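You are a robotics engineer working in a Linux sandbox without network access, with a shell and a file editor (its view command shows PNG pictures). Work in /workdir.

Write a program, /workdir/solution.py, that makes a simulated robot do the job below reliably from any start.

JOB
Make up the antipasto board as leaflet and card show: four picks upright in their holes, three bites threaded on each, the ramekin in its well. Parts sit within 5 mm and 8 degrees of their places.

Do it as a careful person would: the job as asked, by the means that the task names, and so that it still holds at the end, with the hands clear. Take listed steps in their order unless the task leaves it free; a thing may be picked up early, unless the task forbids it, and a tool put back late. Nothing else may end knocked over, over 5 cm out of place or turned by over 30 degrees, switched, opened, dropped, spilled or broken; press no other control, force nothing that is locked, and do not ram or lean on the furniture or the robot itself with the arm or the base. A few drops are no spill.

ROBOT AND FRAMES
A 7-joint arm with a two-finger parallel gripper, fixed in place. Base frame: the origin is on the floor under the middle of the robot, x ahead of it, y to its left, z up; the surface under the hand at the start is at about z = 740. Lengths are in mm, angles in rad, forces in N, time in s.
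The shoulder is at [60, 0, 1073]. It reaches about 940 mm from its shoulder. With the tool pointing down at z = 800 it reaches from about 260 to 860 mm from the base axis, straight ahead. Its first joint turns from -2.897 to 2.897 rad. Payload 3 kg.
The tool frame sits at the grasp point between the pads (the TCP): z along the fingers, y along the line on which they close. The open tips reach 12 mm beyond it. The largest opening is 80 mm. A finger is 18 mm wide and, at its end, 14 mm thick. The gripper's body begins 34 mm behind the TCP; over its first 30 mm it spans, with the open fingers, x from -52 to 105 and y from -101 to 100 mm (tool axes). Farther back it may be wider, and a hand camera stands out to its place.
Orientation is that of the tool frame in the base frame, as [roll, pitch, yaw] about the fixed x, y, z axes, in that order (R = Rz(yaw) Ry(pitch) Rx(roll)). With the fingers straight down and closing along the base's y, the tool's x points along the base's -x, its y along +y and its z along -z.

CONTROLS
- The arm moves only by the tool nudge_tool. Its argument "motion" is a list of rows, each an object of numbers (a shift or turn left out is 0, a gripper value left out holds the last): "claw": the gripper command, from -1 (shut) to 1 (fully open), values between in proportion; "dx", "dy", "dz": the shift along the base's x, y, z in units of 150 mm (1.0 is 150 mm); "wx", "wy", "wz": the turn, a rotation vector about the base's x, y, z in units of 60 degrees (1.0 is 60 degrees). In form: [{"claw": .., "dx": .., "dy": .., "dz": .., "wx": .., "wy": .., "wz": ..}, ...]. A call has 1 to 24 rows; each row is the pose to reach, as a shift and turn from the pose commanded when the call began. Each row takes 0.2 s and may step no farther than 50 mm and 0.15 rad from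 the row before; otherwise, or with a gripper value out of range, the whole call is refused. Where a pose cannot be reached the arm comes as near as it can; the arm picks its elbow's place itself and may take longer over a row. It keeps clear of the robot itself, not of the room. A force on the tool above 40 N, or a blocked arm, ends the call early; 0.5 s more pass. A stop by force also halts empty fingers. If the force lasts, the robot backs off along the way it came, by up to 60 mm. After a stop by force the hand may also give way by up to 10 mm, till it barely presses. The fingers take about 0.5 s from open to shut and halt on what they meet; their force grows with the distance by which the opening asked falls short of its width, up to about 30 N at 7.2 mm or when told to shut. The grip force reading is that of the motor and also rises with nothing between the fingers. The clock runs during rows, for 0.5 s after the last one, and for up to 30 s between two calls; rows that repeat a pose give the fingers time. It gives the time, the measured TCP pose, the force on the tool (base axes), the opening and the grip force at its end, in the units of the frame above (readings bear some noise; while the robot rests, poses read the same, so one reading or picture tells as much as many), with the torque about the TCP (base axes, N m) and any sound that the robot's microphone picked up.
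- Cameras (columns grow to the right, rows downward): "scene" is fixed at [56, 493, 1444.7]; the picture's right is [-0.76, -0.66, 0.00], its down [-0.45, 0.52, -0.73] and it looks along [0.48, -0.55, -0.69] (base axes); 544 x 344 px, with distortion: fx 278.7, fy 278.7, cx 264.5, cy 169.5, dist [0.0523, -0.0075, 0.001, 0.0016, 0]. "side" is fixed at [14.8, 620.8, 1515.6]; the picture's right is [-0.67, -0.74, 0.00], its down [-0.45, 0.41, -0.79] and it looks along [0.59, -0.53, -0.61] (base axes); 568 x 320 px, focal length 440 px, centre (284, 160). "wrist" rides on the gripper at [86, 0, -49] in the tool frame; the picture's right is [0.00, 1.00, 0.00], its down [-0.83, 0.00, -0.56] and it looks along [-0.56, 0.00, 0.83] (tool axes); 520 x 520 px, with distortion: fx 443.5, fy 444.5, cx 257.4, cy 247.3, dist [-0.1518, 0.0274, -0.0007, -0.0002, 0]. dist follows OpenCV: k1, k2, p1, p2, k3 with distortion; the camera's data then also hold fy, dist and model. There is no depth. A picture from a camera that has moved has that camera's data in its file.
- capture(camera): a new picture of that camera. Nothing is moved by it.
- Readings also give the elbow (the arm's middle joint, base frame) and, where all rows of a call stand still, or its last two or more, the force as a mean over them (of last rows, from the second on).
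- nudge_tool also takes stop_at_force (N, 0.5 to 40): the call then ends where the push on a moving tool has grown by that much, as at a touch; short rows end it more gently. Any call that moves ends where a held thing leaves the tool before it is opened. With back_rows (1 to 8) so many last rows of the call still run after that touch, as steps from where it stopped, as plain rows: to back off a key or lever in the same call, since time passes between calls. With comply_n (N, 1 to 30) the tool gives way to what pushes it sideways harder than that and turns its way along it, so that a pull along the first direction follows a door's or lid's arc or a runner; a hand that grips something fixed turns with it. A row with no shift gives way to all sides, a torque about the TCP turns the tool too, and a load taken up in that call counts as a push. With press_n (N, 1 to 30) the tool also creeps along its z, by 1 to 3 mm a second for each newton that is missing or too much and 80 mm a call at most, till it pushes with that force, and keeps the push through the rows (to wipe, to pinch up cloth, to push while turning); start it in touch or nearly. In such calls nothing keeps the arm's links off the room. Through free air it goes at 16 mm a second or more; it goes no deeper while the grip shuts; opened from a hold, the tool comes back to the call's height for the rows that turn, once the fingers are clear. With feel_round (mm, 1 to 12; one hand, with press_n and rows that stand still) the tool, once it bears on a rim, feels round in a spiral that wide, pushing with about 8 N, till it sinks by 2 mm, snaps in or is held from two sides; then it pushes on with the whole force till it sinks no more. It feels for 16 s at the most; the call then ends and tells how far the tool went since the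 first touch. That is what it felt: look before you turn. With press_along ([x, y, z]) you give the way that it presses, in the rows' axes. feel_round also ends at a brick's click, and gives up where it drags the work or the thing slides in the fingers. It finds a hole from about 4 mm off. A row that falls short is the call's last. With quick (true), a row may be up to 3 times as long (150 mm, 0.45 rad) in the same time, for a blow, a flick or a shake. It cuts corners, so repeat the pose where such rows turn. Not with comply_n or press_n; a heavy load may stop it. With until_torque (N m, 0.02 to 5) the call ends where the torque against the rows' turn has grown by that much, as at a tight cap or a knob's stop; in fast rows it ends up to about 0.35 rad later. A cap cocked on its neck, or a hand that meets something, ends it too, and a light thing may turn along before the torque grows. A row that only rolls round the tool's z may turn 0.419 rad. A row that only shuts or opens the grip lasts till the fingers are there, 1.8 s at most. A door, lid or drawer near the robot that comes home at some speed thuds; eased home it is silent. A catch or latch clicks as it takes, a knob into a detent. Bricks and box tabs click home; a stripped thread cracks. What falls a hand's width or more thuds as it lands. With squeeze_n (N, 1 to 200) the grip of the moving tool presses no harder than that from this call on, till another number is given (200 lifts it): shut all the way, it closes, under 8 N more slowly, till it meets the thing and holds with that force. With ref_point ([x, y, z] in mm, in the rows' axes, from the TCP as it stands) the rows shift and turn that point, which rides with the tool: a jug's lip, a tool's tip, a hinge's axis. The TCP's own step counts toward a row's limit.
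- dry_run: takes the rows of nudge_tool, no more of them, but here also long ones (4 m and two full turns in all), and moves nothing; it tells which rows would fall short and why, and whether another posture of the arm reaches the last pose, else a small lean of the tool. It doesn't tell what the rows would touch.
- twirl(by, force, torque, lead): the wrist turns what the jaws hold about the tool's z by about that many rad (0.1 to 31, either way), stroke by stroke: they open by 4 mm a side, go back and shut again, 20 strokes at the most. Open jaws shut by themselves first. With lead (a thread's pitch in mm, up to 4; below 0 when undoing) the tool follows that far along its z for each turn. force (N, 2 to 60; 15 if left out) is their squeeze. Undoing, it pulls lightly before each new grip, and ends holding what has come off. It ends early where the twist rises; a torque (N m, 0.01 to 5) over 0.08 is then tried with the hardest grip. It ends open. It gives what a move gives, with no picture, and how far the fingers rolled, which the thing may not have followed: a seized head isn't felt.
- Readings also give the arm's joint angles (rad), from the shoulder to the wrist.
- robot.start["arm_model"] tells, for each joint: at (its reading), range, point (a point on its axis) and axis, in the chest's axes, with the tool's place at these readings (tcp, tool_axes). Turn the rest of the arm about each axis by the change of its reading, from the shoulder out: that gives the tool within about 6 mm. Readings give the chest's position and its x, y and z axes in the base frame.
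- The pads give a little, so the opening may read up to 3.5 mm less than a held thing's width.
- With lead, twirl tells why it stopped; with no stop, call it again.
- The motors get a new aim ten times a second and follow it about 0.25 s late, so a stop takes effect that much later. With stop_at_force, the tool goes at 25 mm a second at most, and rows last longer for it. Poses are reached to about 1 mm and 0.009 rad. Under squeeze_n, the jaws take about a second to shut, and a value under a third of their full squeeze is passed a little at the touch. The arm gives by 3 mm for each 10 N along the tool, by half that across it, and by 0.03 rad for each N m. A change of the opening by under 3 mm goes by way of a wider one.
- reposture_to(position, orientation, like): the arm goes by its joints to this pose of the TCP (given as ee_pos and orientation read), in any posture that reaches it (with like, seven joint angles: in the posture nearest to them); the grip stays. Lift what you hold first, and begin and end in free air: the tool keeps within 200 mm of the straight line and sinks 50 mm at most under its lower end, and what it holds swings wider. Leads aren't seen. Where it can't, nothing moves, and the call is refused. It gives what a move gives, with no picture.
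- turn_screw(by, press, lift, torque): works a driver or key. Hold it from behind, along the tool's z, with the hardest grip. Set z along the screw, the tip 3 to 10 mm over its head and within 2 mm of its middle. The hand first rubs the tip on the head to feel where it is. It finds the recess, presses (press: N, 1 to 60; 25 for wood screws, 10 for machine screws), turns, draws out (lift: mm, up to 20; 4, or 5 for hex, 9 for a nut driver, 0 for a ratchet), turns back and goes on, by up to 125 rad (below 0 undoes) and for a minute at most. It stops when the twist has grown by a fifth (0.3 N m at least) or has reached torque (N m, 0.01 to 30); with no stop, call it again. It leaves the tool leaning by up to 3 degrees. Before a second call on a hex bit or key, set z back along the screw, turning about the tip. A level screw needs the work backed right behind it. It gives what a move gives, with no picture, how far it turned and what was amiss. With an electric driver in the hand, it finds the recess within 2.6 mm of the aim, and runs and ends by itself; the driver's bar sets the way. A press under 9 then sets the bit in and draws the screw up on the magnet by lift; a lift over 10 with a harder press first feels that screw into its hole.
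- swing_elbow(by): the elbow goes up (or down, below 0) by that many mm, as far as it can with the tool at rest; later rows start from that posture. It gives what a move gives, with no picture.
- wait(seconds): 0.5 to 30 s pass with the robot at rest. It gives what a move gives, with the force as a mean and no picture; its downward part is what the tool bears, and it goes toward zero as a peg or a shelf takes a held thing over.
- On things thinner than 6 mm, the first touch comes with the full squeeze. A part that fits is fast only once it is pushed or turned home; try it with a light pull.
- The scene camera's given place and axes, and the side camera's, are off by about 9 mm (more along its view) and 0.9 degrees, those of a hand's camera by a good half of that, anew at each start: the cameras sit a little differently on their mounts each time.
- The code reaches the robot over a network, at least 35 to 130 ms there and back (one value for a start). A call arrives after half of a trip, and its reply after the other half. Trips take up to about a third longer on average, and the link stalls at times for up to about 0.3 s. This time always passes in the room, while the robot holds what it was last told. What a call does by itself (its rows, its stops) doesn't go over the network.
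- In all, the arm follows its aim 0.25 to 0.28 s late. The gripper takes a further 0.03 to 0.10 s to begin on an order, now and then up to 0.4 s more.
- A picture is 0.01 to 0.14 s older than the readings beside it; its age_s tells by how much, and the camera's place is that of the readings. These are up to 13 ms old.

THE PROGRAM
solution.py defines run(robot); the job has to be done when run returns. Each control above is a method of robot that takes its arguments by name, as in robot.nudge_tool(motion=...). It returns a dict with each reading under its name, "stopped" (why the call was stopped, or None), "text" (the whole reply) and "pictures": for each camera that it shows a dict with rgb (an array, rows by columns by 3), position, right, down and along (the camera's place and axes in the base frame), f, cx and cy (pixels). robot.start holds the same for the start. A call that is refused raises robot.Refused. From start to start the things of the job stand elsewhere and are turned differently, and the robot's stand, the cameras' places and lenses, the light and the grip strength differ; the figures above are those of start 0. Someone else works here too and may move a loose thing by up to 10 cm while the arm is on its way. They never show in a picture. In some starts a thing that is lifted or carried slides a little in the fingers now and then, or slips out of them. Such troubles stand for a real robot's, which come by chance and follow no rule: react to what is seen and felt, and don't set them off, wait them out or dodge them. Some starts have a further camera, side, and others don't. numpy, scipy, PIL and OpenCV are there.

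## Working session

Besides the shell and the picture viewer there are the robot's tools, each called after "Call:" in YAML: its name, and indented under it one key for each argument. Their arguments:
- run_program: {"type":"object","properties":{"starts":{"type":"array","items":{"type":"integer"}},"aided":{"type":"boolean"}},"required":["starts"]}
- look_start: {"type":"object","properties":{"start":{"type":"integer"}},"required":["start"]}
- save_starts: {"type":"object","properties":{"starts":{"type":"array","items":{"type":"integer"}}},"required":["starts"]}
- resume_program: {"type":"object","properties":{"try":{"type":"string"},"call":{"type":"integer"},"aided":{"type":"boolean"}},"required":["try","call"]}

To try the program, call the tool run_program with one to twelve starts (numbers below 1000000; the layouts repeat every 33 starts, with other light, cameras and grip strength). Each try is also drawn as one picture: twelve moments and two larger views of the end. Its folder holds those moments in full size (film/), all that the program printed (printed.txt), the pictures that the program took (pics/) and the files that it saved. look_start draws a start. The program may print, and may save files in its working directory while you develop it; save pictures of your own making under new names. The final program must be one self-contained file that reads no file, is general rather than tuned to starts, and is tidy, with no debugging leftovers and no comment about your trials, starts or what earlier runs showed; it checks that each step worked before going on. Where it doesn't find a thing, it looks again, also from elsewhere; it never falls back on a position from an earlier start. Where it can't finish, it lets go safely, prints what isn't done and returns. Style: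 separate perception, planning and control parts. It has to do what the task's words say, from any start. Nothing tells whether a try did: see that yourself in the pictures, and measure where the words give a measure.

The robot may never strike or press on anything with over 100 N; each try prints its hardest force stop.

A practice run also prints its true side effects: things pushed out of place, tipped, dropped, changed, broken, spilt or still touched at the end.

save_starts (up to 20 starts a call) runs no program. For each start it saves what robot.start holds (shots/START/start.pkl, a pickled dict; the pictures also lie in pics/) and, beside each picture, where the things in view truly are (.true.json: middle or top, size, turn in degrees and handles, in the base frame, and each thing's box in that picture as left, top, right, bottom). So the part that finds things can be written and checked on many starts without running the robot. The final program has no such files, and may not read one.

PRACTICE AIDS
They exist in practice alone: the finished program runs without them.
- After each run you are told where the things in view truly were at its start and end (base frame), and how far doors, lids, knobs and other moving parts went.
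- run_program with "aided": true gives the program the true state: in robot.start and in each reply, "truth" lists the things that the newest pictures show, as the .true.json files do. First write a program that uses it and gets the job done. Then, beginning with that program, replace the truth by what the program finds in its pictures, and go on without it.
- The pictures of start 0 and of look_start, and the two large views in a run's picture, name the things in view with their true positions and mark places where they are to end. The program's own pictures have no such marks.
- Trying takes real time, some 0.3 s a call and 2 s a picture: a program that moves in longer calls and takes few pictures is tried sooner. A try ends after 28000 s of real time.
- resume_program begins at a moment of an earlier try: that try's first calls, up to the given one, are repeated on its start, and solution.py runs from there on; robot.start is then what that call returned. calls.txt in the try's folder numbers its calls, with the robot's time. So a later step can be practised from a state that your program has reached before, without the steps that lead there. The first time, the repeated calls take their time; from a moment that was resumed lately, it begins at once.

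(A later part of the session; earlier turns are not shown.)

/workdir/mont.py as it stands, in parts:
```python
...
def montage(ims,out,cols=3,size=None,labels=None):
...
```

```bash
cd /workdir && ls && ls runs src && cat lib0.py camtools.py mont.py kin_test.py
```

```text
cal14_cam.npy
cal14_ee.npy
camtools.py
exp1.py
exp2.py
exp3.py
exp4.py
exp5.py
kin_test.py
lib0.py
mont.py
pics
runs
shots
solution.py
src
start0
v
runs:
002_start1
004_start0
005_start14
006_start14
007_start14
008_start0
008_start11
008_start12
008_start17
008_start2
008_start20
008_start28
008_start30
008_start4
008_start6
008_start7
008_start9

src:
import numpy as np, time, pickle, cv2
from scipy.spatial.transform import Rotation as Rot
def RR(psi,th=0.0):
    h=np.array([np.cos(psi),np.sin(psi),0]); ez=np.array([0,0,1.])
    x=np.cos(th)*h+np.sin(th)*ez; z=np.sin(th)*h-np.cos(th)*ez
    return np.column_stack([x,np.cross(z,x),z])
class A:
    def __init__(s,robot,claw=1.0):
        s.r=robot; s.last=robot.start; s.claw=claw; s.log=[]; s.truth=robot.start.get('truth'); s.cp=s.p; s.cR=s.R
    @property
    def p(s): return np.array(s.last['ee_pos'],float)
    @property
    def R(s): return Rot.from_euler('xyz',s.last['orientation']).as_matrix()
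    def note(s,r,tag=''):
        s.last=r
        print(tag,'t',r['time_s'],r['ee_pos'],'err',np.round(s.p-s.cp,1),np.round(Rot.from_matrix(s.R@s.cR.T).as_rotvec(),3),'F',r['wrist_force'],r['ft_torque'],'op',r['opening'],r['gripper_force'],r['stopped'], r['joint angles'])
        return r
    def go(s,p,R=None,step=40,ang=0.14,tag='go',settle=2,**kw):
        p=np.array(p,float); R=s.cR if R is None else R
        d=p-s.cp; w=Rot.from_matrix(R@s.cR.T).as_rotvec()
        n=int(max(1,np.ceil(np.linalg.norm(d)/step),np.ceil(np.linalg.norm(w)/ang)))
        while n>0:
            m=min(n,24-settle); rows=[]
            for i in range(1,m+1):
                a=d*i/n/150; b=w*i/n/np.radians(60)
                rows.append(dict(claw=s.claw,dx=a[0],dy=a[1],dz=a[2],wx=b[0],wy=b[1],wz=b[2]))
            if m==n: rows+=[rows[-1]]*settle
            s.cp=s.cp+d*m/n; s.cR=Rot.from_rotvec(w*m/n).as_matrix()@s.cR
            r=s.note(s.r.nudge_tool(motion=rows,**kw),tag)
            d=d*(n-m)/n; w=w*(n-m)/n; n-=m
            if r['stopped']: s.cp=s.p; s.cR=s.R; break
        return r
    def rel(s,d,**kw): return s.go(s.cp+np.array(d,float),**kw)
    def grip(s,w,n=3,**kw):
        s.claw=float(np.clip(w/40-1,-1,1))
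        return s.note(s.r.nudge_tool(motion=[dict(claw=s.claw)]*n,**kw),'grip')
    def wait(s,t): return s.note(s.r.wait(seconds=t),'wait')
    def cap(s,cam='wrist',tag=''):
        r=s.r.capture(camera=cam)
        if 'truth' in r: s.truth=r['truth']
        s.log.append(dict(tag=tag,cam=cam,pic=r['pictures'][cam],p=s.p,R=s.R,truth=r.get('truth'),last={k:v for k,v in s.last.items() if k!='pictures'}))
        return r
    def show(s,name):
        for t in s.truth or []:
            if name in t['name']: print('   ',t['name'],t['centre'],t['yaw'],t['tilt'],t['foot_top_z'])
    def save(s): pickle.dump(s.log,open('log.pkl','wb'))
import numpy as np, cv2
from scipy.spatial.transform import Rotation as Rot
class Cam:
    def __init__(s,pic,corr=None):
        s.rgb=pic['rgb']; s.K=np.array([[pic['f'],0,pic['cx']],[0,pic.get('fy',pic['f']),pic['cy']],[0,0,1.]])
        s.D=np.array(pic.get('dist',np.zeros(5)),float)
        M=np.column_stack([pic['right'],pic['down'],pic['along']]); u,_,vt=np.linalg.svd(M); s.R=u@vt; s.p=np.array(pic['position'],float)
        if corr is not None:
            s.p=s.p+s.R@corr[:3]; s.R=s.R@Rot.from_rotvec(corr[3:6]).as_matrix()
    def proj(s,P):
        q=(np.atleast_2d(P)-s.p)@s.R; x=q[:,0]/q[:,2]; y=q[:,1]/q[:,2]; r2=x*x+y*y; k1,k2,p1,p2,k3=s.D
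        g=1+k1*r2+k2*r2*r2+k3*r2**3
        return np.column_stack([s.K[0,0]*(x*g+2*p1*x*y+p2*(r2+2*x*x))+s.K[0,2], s.K[1,1]*(y*g+p1*(r2+2*y*y)+2*p2*x*y)+s.K[1,2]])
    def ray(s,uv):
        n=cv2.undistortPointsIter(np.array(uv,float).reshape(-1,1,2),s.K,s.D,None,None,(3,30,1e-9)).reshape(-1,2)
        d=np.column_stack([n,np.ones(len(n))])@s.R.T; return d/np.linalg.norm(d,axis=1)[:,None]
    def onz(s,uv,z):
        d=s.ray(uv); return s.p+d*((z-s.p[2])/d[:,2])[:,None]
    def ortho(s,c,z,half,res,yaw=0):
        n=int(2*half[0]/res),int(2*half[1]/res)
        a,b=np.meshgrid((np.arange(n[0])+.5)*res-half[0],(np.arange(n[1])+.5)*res-half[1])
        co,si=np.cos(yaw),np.sin(yaw)
        P=np.stack([c[0]+co*a+si*b,c[1]+si*a-co*b,np.full_like(a,z)],-1)
        uv=s.proj(P.reshape(-1,3)).reshape(n[1],n[0],2).astype(np.float32)
        return cv2.remap(s.rgb,uv[...,0],uv[...,1],cv2.INTER_CUBIC)
MOUNT_P=np.array([86,0,-49.3]); _a=np.array([-.5625,0,.8268]); _a/=np.linalg.norm(_a)
MOUNT_R=np.column_stack([[0,1,0],np.cross(_a,[0,1,0]),_a])
def wcam(l,corr=np.zeros(6),src='ee'):
    c=Cam(l['pic'])
    if src=='ee': c.p=l['p']+l['R']@MOUNT_P; c.R=l['R']@MOUNT_R
    c.p=c.p+c.R@corr[:3]; c.R=c.R@Rot.from_rotvec(corr[3:6]).as_matrix()
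    return c
from scipy.ndimage import map_coordinates, gaussian_filter
def rim(c,cen,z,r,search,it=3):
    g=np.log(gaussian_filter(c.rgb.astype(float).sum(2),0.7)+20)
    a=np.linspace(0,2*np.pi,48,endpoint=False); u=np.column_stack([np.cos(a),np.sin(a)])
    def samp(P):
        uv=c.proj(np.column_stack([P.reshape(-1,2),np.full(P.size//2,z)])); return map_coordinates(g,uv.T[::-1],order=1,mode='nearest').reshape(P.shape[:-1])
    s=np.arange(-search,search+.01,0.5); C=np.stack(np.meshgrid(s,s),-1).reshape(-1,2)+cen[:2]
    sc=np.clip(samp(C[:,None]+u*(r+.8))-samp(C[:,None]+u*(r-.8)),-.1,.25).mean(1); cen=C[sc.argmax()]
    for _ in range(it):
        rr=np.arange(r-1.2,r+1.21,.1); v=np.exp(samp(cen+u[:,None]*rr[None,:,None])); d=np.diff(v,axis=1); w=np.clip(d,0,None)**3
        re=(w*(rr[1:]+rr[:-1])/2).sum(1)/(w.sum(1)+1e-9); ww=np.sqrt(d.max(1).clip(0)); 
        A=np.column_stack([u,np.ones(48)]); x=np.linalg.lstsq(A*ww[:,None],re*ww,rcond=None)[0]
        ww=ww/(1+((A@x-re)/.2)**2); x=np.linalg.lstsq(A*ww[:,None],re*ww,rcond=None)[0]
        cen=cen+x[:2]
    return np.r_[cen,z],x[2],sc.max()
import sys,pickle,cv2,numpy as np
def montage(ims,out,cols=3,size=None,labels=None):
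    h=max(i.shape[0] for i in ims); w=max(i.shape[1] for i in ims)
    o=[]
    for k,i in enumerate(ims):
        c=np.zeros((h,w,3),np.uint8); c[:i.shape[0],:i.shape[1]]=i
        if size: c=cv2.resize(c,(size,int(size*h/w)),interpolation=cv2.INTER_AREA if size<w else cv2.INTER_CUBIC)
        cv2.putText(c,str(labels[k] if labels else k),(4,20),0,0.6,(0,255,255),2); o.append(c)
    while len(o)%cols: o.append(np.zeros_like(o[0]))
    cv2.imwrite(out,np.vstack([np.hstack(o[r:r+cols]) for r in range(0,len(o),cols)]))
if __name__=='__main__':
    L=pickle.load(open(sys.argv[1]+'/log.pkl','rb'))
    idx=eval(sys.argv[2]) if len(sys.argv)>2 and sys.argv[2]!='all' else range(len(L))
    montage([L[i]['pic']['rgb'][:,:,::-1] for i in idx],'v/m.png',int(sys.argv[3]) if len(sys.argv)>3 else 4,int(sys.argv[4]) if len(sys.argv)>4 else None,[f"{i} {L[i]['tag']}" for i in idx])
import numpy as np, pickle
from scipy.spatial.transform import Rotation as Rot
np.set_printoptions(precision=3,suppress=True,linewidth=200)
class Kin:
    def __init__(s,start):
        m=start['arm_model']; c=np.array(start['chest position'])
        s.q0=np.array(m['at']); s.pt=np.array(m['point'])+c; s.ax=np.array(m['axis']); s.ax/=np.linalg.norm(s.ax,axis=1)[:,None]
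        s.tcp=np.array(m['tcp'])+c; s.R0=np.array(m['tool_axes']).T; s.lim=np.array(m['range'])
    def fk(s,q):
        R=np.eye(3); t=np.zeros(3); P=[];A=[]
        for i in range(7):
            P.append(R@s.pt[i]+t); A.append(R@s.ax[i])
            Ri=Rot.from_rotvec(s.ax[i]*(q[i]-s.q0[i])).as_matrix(); t=t+R@(s.pt[i]-Ri@s.pt[i]); R=R@Ri
        return R@s.tcp+t,R@s.R0,np.array(P),np.array(A)
    def step(s,q,p,R,W):
        for _ in range(4):
            a,Ra,P,A=s.fk(q); e=np.r_[(p-a)/1000,Rot.from_matrix(R@Ra.T).as_rotvec()]
            J=np.vstack([np.cross(A,(a-P)/1000).T,A.T]); q=q+W*(J.T@np.linalg.solve((J*W)@J.T+1e-5*np.eye(6),e))
        return q
for run,st in (('004_start0',0),('006_start14',14),('005_start14',14)):
    k=Kin(pickle.load(open(f'shots/{st}/start.pkl','rb')))
    import re
    if run.startswith('004'):
        Q=[eval(l[l.rindex('['):]) for l in open(f'runs/{run}/printed.txt') if l.startswith('go t')]
    else: Q=[l['last']['joint angles'] for l in pickle.load(open(f'runs/{run}/log.pkl','rb'))]
    q=k.q0
    for qn in Q:
        qn=np.array(qn); a,Ra,_,_=k.fk(q); b,Rb,P,_=k.fk(qn); w=Rot.from_matrix(Rb@Ra.T).as_rotvec(); x=q.copy()
        if np.linalg.norm(a-b)<50 and np.linalg.norm(w)<.1: q=qn; continue
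        for t in np.linspace(0,1,15)[1:]: x=k.step(x,a+(b-a)*t,Rot.from_rotvec(w*t).as_matrix()@Ra,np.ones(7))
        print(run,b.round(),qn,x-qn); q=qn
print(k.fk(np.zeros(7))[2:],k.fk(np.zeros(7))[:2])
```

```bash
cd /workdir && python3 mont.py runs/008_start0 all 3 520; cp v/m.png v/m0.png; python3 -c "
import pickle
L=pickle.load(open('runs/008_start0/log.pkl','rb'))
print(L[0].keys()); 
for t in L[2]['truth']: print(t)
"
```

```text
dict_keys(['tag', 'cam', 'pic', 'p', 'R', 'truth', 'last'])
{'name': 'antipasto board', 'centre': [686.0, 152.0, 756.0], 'size': [320.0, 119.0, 32.0], 'yaw': 99.0, 'tilt': 0, 'foot_top_z': [740.0, 772.0]}
{'name': 'cocktail pick', 'centre': [638.0, 513.0, 812.0], 'size': [10.0, 10.0, 125.0], 'yaw': -105.0, 'tilt': 0, 'foot_top_z': [750.0, 875.0]}
{'name': 'cocktail pick', 'centre': [628.0, 474.0, 812.0], 'size': [10.0, 10.0, 125.0], 'yaw': -105.0, 'tilt': 0, 'foot_top_z': [750.0, 875.0]}
{'name': 'cocktail pick', 'centre': [617.0, 435.0, 812.0], 'size': [10.0, 10.0, 125.0], 'yaw': -105.0, 'tilt': 0, 'foot_top_z': [750.0, 875.0]}
{'name': 'cocktail pick', 'centre': [607.0, 397.0, 812.0], 'size': [10.0, 10.0, 125.0], 'yaw': -105.0, 'tilt': 0, 'foot_top_z': [750.0, 875.0]}
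{'name': 'olive ramekin', 'centre': [791.0, 507.0, 757.0], 'size': [52.0, 52.0, 34.0], 'yaw': 7.0, 'tilt': 0, 'foot_top_z': [740.0, 774.0]}
{'name': 'mozzarella ball', 'centre': [717.0, -271.0, 762.0], 'size': [28.0, 27.0, 25.0], 'yaw': -9.0, 'tilt': 0, 'foot_top_z': [750.0, 775.0]}
{'name': 'cherry tomato', 'centre': [721.0, -376.0, 752.0], 'size': [26.0, 25.0, 24.0], 'yaw': -49.0, 'tilt': 0, 'foot_top_z': [740.0, 764.0]}
{'name': 'green olive', 'centre': [523.0, -177.0, 752.0], 'size': [20.0, 19.0, 25.0], 'yaw': -41.0, 'tilt': 0, 'foot_top_z': [740.0, 765.0]}
{'name': 'salami chunk', 'centre': [586.0, -206.0, 758.0], 'size': [32.0, 30.0, 16.0], 'yaw': -76.0, 'tilt': 0, 'foot_top_z': [750.0, 766.0]}
{'name': 'cheese cube', 'centre': [498.0, -110.0, 750.0], 'size': [20.0, 20.0, 20.0], 'yaw': -133.0, 'tilt': 0, 'foot_top_z': [740.0, 760.0]}
{'name': 'green olive', 'centre': [497.0, 212.0, 752.0], 'size': [20.0, 19.0, 25.0], 'yaw': -100.0, 'tilt': 0, 'foot_top_z': [740.0, 765.0]}
{'name': 'mozzarella ball', 'centre': [826.0, -227.0, 752.0], 'size': [28.0, 27.0, 25.0], 'yaw': -163.0, 'tilt': 0, 'foot_top_z': [740.0, 765.0]}
{'name': 'cherry tomato', 'centre': [810.0, -157.0, 752.0], 'size': [26.0, 25.0, 24.0], 'yaw': 47.0, 'tilt': 0, 'foot_top_z': [740.0, 764.0]}
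{'name': 'green olive', 'centre': [555.0, 117.0, 752.0], 'size': [20.0, 19.0, 25.0], 'yaw': -175.0, 'tilt': 0, 'foot_top_z': [740.0, 765.0]}
{'name': 'salami chunk', 'centre': [637.0, -348.0, 748.0], 'size': [32.0, 30.0, 16.0], 'yaw': 129.0, 'tilt': 0, 'foot_top_z': [740.0, 756.0]}
```

View /workdir/v/m0.png

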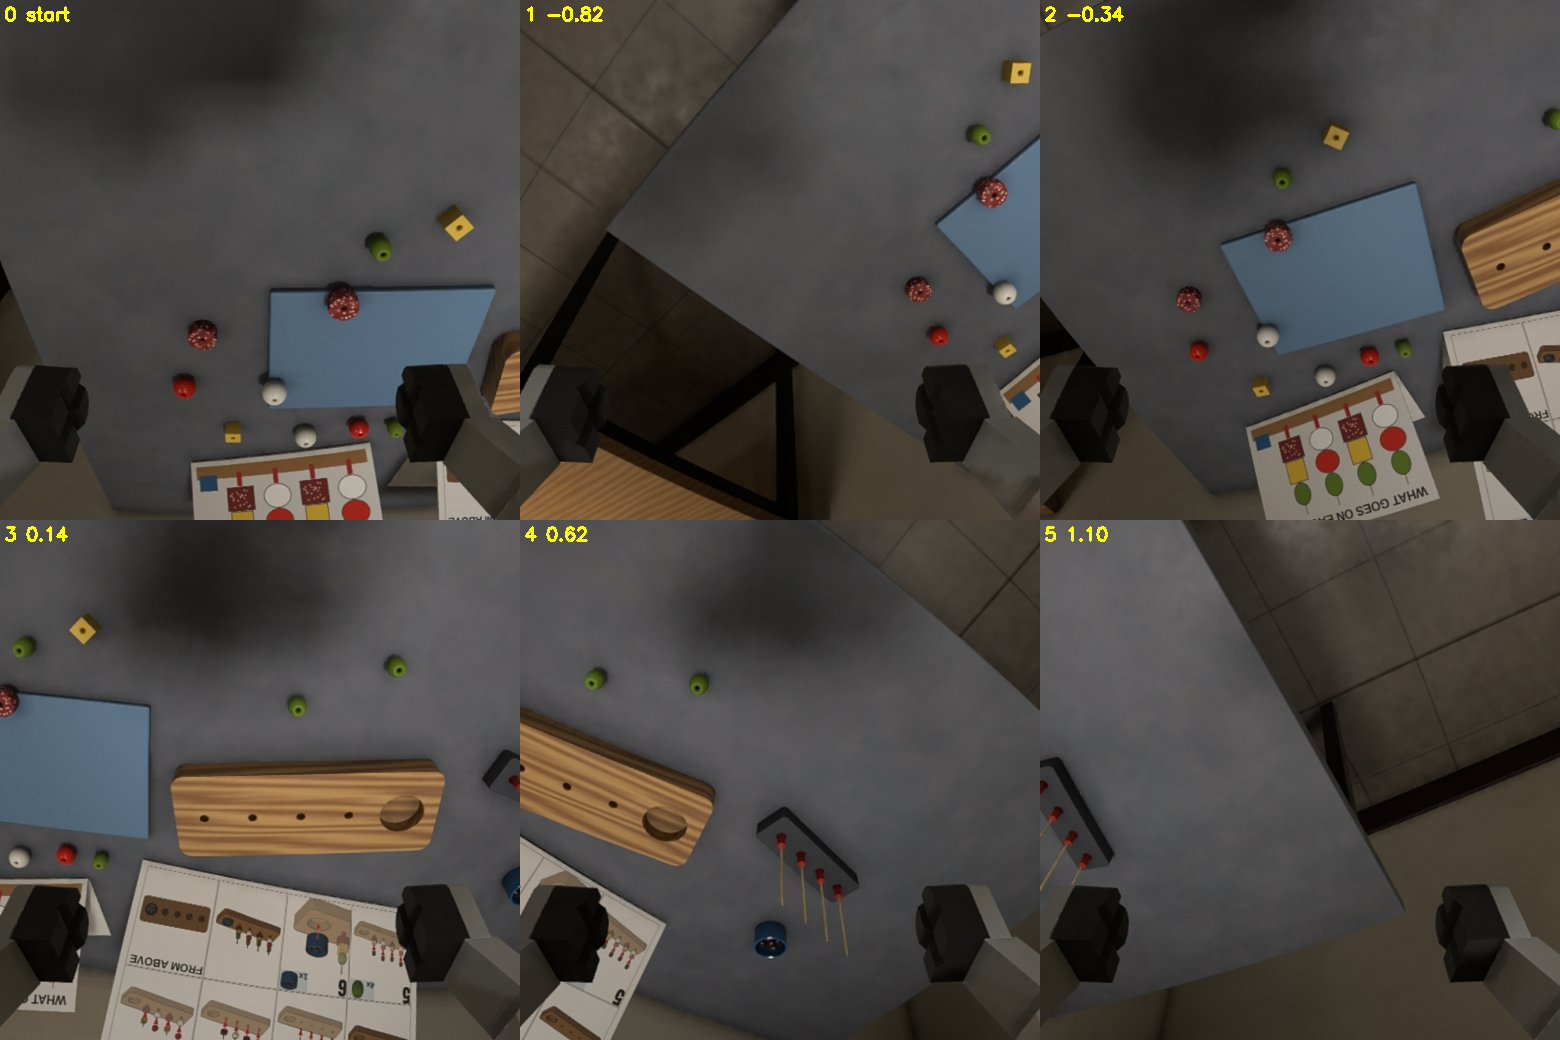

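```bash
cd /workdir && python3 -c "
import pickle
from mont import montage
ims=[];lab=[]
for s in (2,4,6,7):
    L=pickle.load(open(f'runs/008_start{s}/log.pkl','rb'))
    for i in range(1,6): ims.append(L[i]['pic']['rgb'][:,:,::-1]); lab.append(f'{s}:{L[i][\"tag\"]}')
montage(ims,'v/m.png',5,380,lab)
ims=[];lab=[]
for s in (9,11,12,17):
    L=pickle.load(open(f'runs/008_start{s}/log.pkl','rb'))
    for i in range(1,6): ims.append(L[i]['pic']['rgb'][:,:,::-1]); lab.append(f'{s}:{L[i][\"tag\"]}')
montage(ims,'v/m2.png',5,380,lab)
"
```

```text
(no output)
```

View /workdir/v/m.png

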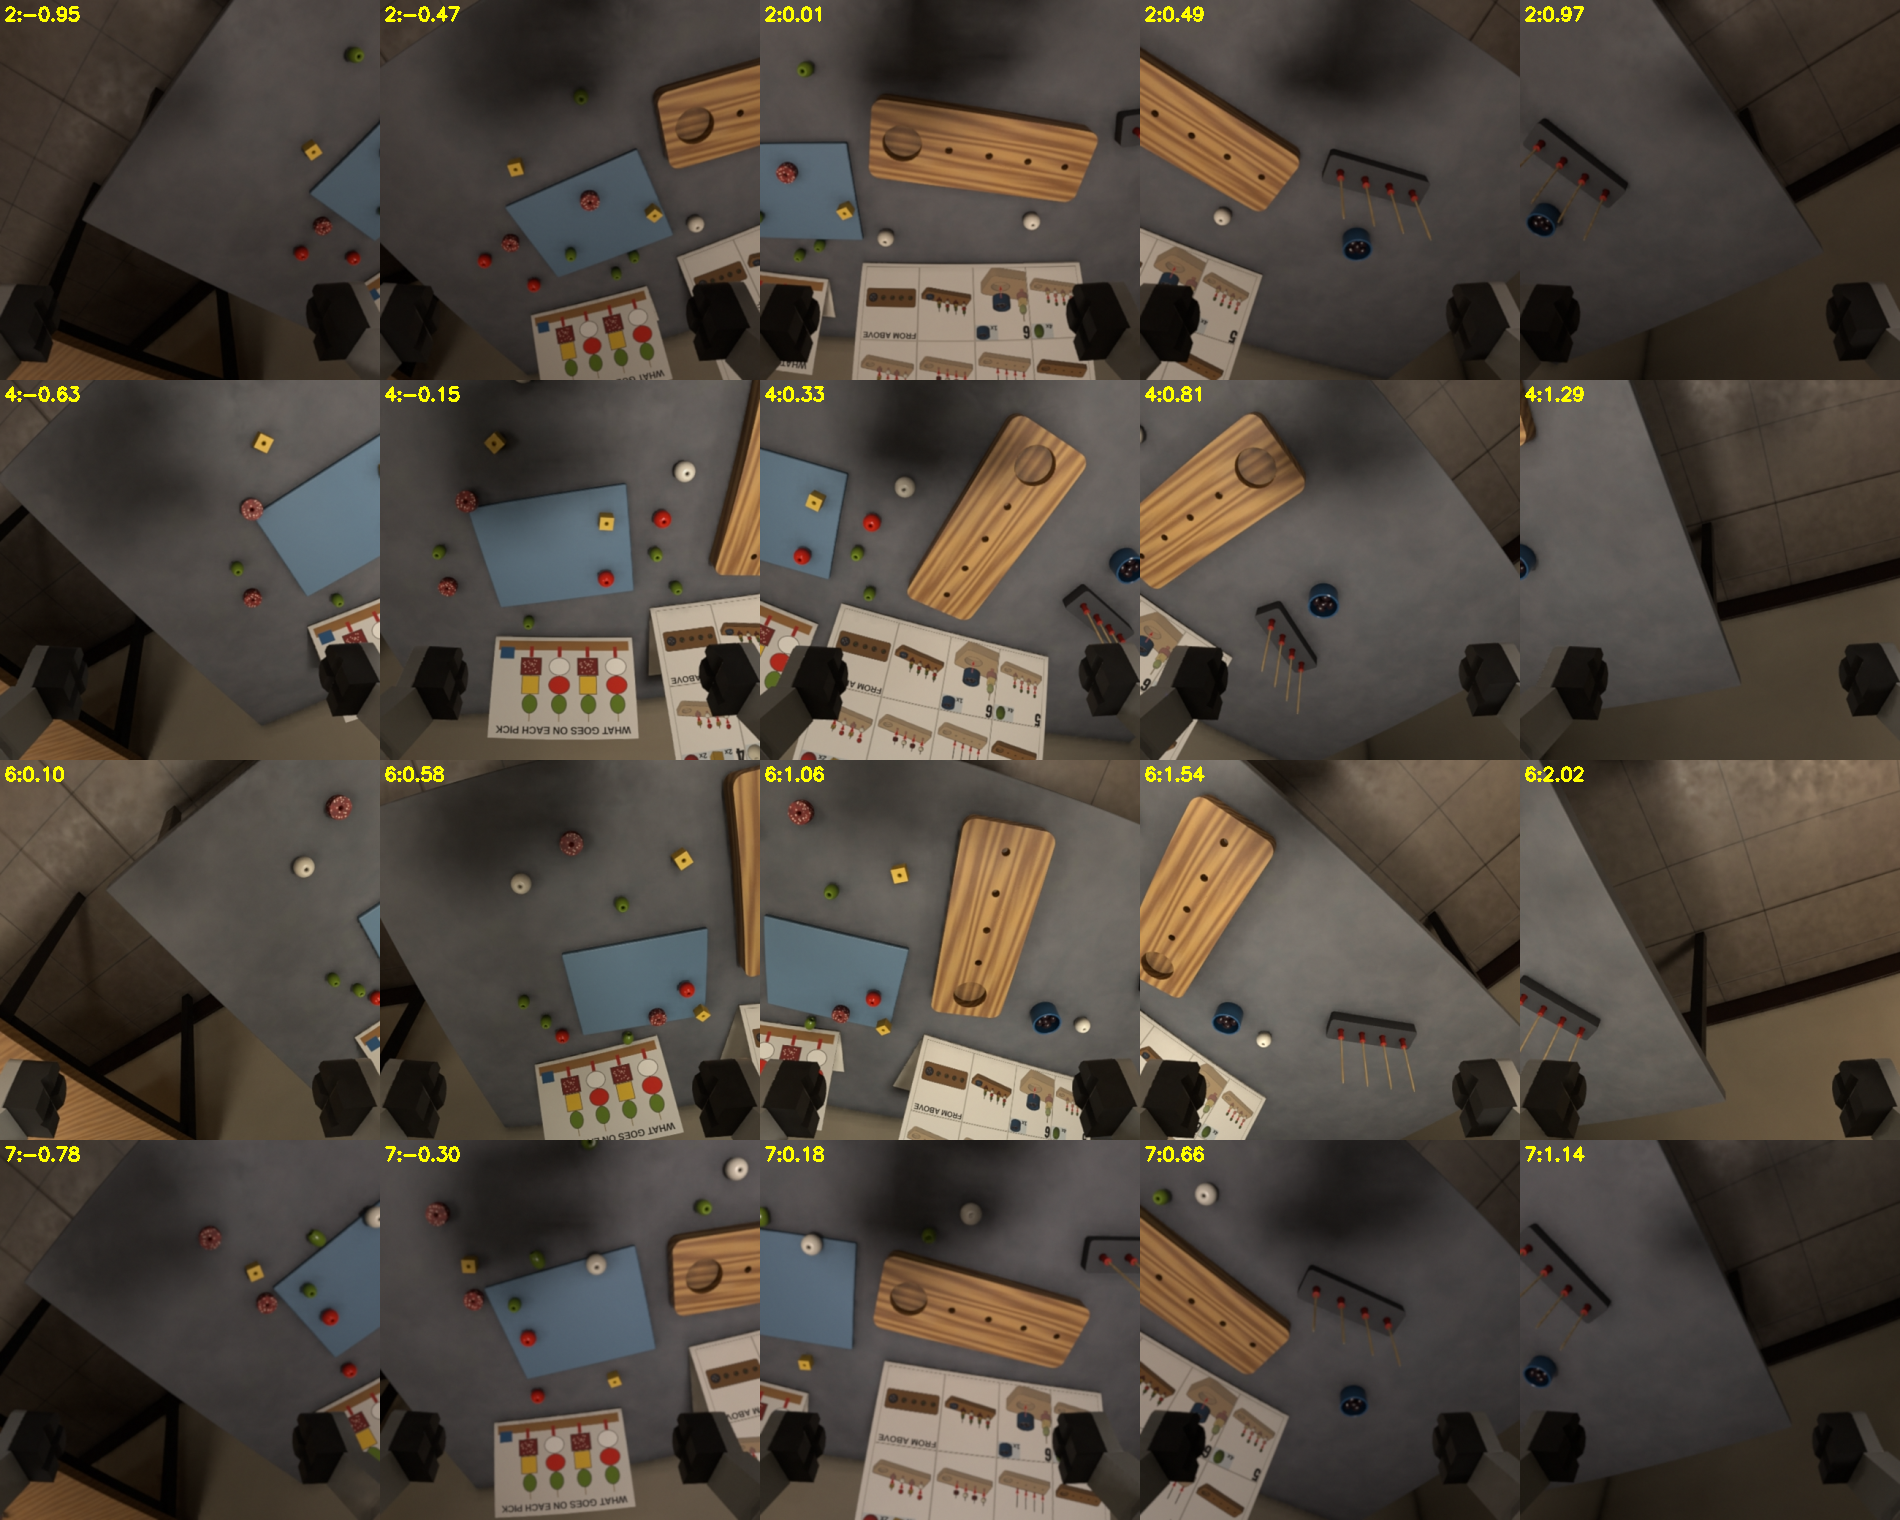

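View /workdir/v/m2.png

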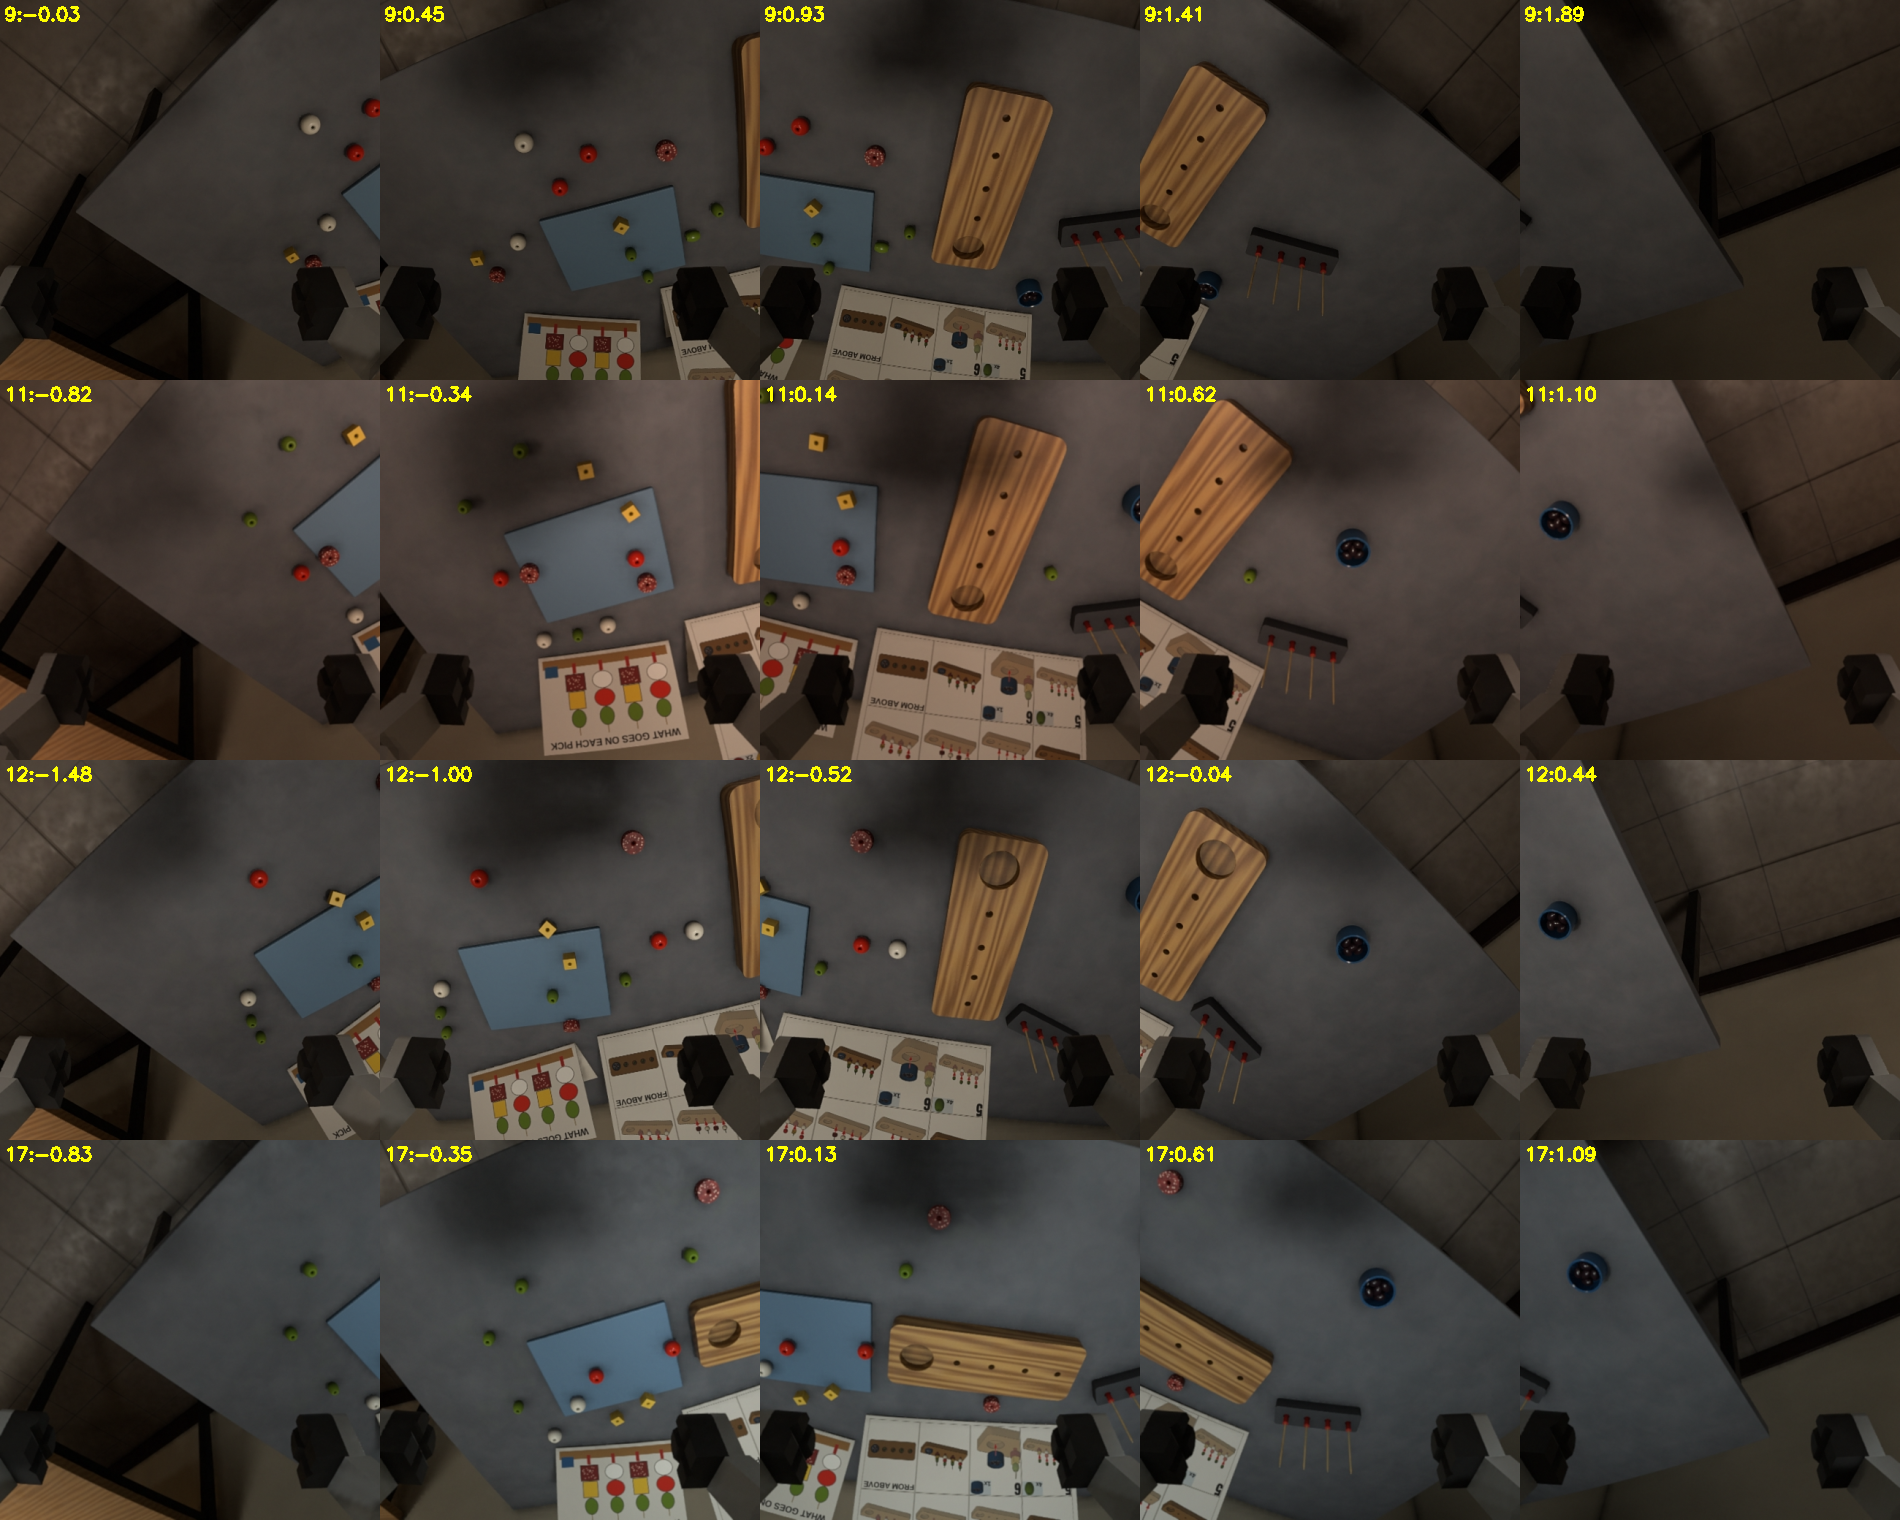

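```bash
cd /workdir && ls runs/006_start14 runs/006_start14/film | head -40; python3 -c "
import pickle,json,numpy as np,glob
for s in range(33):
    S=pickle.load(open(f'shots/{s}/start.pkl','rb'))
    T=json.load(open(f'shots/{s}/pics/000_scene.true.json'))
    T=T if isinstance(T,list) else T.get('things',T)
    pol=lambda c:(np.arctan2(c[1],c[0]-60),np.hypot(c[0]-60,c[1]))
    P=np.array([pol(t['centre']) for t in T]); b=[t for t in T if 'board' in t['name']][0]
    y=np.radians(b['yaw']); w=np.array(b['centre'][:2])+115*np.array([np.cos(y),np.sin(y)]); h0=np.array(b['centre'][:2])-125*np.array([np.cos(y),np.sin(y)])
    r=[t for t in T if 'ramekin' in t['name']]
    print(s,'tcp %.2f %.0f'%pol(S['ee_pos']),int(S['ee_pos'][2]),'az %.2f..%.2f r %.0f..%.0f'%(P[:,0].min(),P[:,0].max(),P[:,1].min(),P[:,1].max()),'board %.2f'%pol(b['centre'])[0],'rel yaw %.0f'%((np.degrees(y-pol(w)[0])+180)%360-180),'well r %.0f h0 r %.0f'%(pol(w)[1],pol(h0)[1]),'ram r %.0f'%pol(r[0]['centre'])[1] if r else '')
"
```

```text
runs/006_start14:
calls.txt
film
film.png
log.pkl
pics
printed.txt
solution.py

runs/006_start14/film:
00_0s.png
01_6s.png
02_11s.png
03_17s.png
04_22s.png
05_28s.png
06_28s.png
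07_34s.png
08_42s.png
09_48s.png
10_53s.png
11_54s.png
0 tcp -0.74 439 1024 az -0.54..0.73 r 452..890 board 0.24 rel yaw 75 well r 663 h0 r 646 ram r 890
1 tcp -0.22 418 1044 az -0.55..0.93 r 402..782 board 0.45 rel yaw -23 well r 520 h0 r 313 ram r 572
2 tcp -0.08 486 1034 az -0.67..0.71 r 446..822 board 0.11 rel yaw -92 well r 513 h0 r 573 ram r 714
3 tcp -0.48 452 1088 az -0.65..0.80 r 392..800 board 0.38 rel yaw 153 well r 358 h0 r 582 ram r 693
4 tcp -0.54 441 1001 az -0.51..0.79 r 320..816 board 0.43 rel yaw 137 well r 442 h0 r 639 ram r 662
5 tcp -0.09 425 1000 az -0.66..0.81 r 346..772 board 0.15 rel yaw 137 well r 400 h0 r 599 ram r 745
6 tcp 0.17 390 1093 az 0.44..1.71 r 423..803 board 1.16 rel yaw -13 well r 666 h0 r 435 ram r 755
7 tcp -0.26 427 994 az -0.71..0.82 r 327..751 board 0.28 rel yaw -101 well r 534 h0 r 625 ram r 751
8 tcp 0.66 501 1003 az -0.57..0.70 r 390..827 board 0.15 rel yaw -114 well r 573 h0 r 704 ram r 789
9 tcp 0.44 487 1079 az 0.28..1.41 r 517..859 board 1.03 rel yaw -14 well r 707 h0 r 477 ram r 859
10 tcp 0.65 507 1063 az -0.51..0.70 r 408..837 board 0.14 rel yaw 0 well r 629 h0 r 389 ram r 751
11 tcp 0.90 521 988 az -0.65..0.68 r 411..775 board 0.24 rel yaw -16 well r 639 h0 r 414 ram r 552
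12 tcp -1.19 379 1011 az -1.31..0.04 r 433..853 board -0.42 rel yaw 162 well r 461 h0 r 694 ram r 581
13 tcp 0.40 504 1018 az -0.56..0.62 r 419..785 board 0.13 rel yaw 174 well r 432 h0 r 671 ram r 475
14 tcp -0.61 388 1036 az -0.67..0.73 r 427..724 board 0.23 rel yaw 62 well r 567 h0 r 500 ram r 667
15 tcp 0.75 428 1054 az -0.80..0.84 r 417..746 board 0.08 rel yaw -17 well r 534 h0 r 313 ram r 671
16 tcp -0.55 408 1067 az -0.66..0.76 r 397..726 board 0.31 rel yaw 152 well r 374 h0 r 596 ram r 675
17 tcp -0.55 379 987 az -0.55..0.76 r 424..861 board 0.23 rel yaw -94 well r 645 h0 r 704 ram r 528
18 tcp -0.38 429 989 az -0.60..0.76 r 364..768 board 0.47 rel yaw -16 well r 621 h0 r 395 ram r 768
19 tcp -0.55 444 1057 az -0.65..0.69 r 423..854 board 0.20 rel yaw 62 well r 600 h0 r 531 ram r 620
20 tcp 0.97 524 1054 az 0.14..1.34 r 449..807 board 1.03 rel yaw 125 well r 430 h0 r 601 ram r 768
21 tcp -0.31 366 1052 az -0.53..0.78 r 399..758 board 0.27 rel yaw -94 well r 534 h0 r 600 ram r 423
22 tcp -0.43 444 1083 az -0.44..0.93 r 410..771 board 0.49 rel yaw 56 well r 616 h0 r 521 ram r 761
23 tcp -0.86 444 1054 az -0.60..0.73 r 371..789 board 0.19 rel yaw -88 well r 574 h0 r 616 ram r 715
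24 tcp -0.48 359 1032 az -0.71..0.80 r 443..794 board 0.36 rel yaw -7 well r 599 h0 r 362 ram r 711
25 tcp -0.14 402 1089 az -0.56..0.74 r 390..841 board 0.23 rel yaw 63 well r 700 h0 r 628 ram r 763
26 tcp -0.12 456 1019 az -0.53..0.81 r 318..764 board 0.33 rel yaw 150 well r 416 h0 r 636 ram r 745
27 tcp 1.60 415 1091 az 0.08..1.38 r 488..851 board 0.85 rel yaw 40 well r 571 h0 r 416 ram r 597
28 tcp 0.56 435 1011 az -0.58..0.69 r 378..805 board 0.20 rel yaw 21 well r 604 h0 r 390 ram r 804
29 tcp 0.39 453 998 az -0.54..0.80 r 359..853 board 0.49 rel yaw 130 well r 486 h0 r 666 ram r 853
30 tcp 0.36 429 1011 az -0.48..0.83 r 444..821 board 0.60 rel yaw 93 well r 472 h0 r 542 ram r 794
31 tcp 0.95 523 1035 az -0.62..0.81 r 381..769 board 0.45 rel yaw -17 well r 575 h0 r 352 ram r 608
32 tcp 0.15 426 1006 az -0.64..0.70 r 389..801 board 0.19 rel yaw -88 well r 533 h0 r 579 ram r 742
```

```bash
cd /workdir && python3 -c "
import cv2,glob
from mont import montage
fs=sorted(glob.glob('runs/006_start14/film/*'))
ims=[cv2.imread(f) for f in fs]
print([i.shape for i in ims])
montage([ims[i] for i in (1,3,7,9)],'v/m.png',2,900)
"
```

```text
[(400, 640, 3), (400, 640, 3), (400, 640, 3), (400, 640, 3), (400, 640, 3), (400, 640, 3), (400, 640, 3), (400, 640, 3), (400, 640, 3), (400, 640, 3), (400, 640, 3), (400, 640, 3)]
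```

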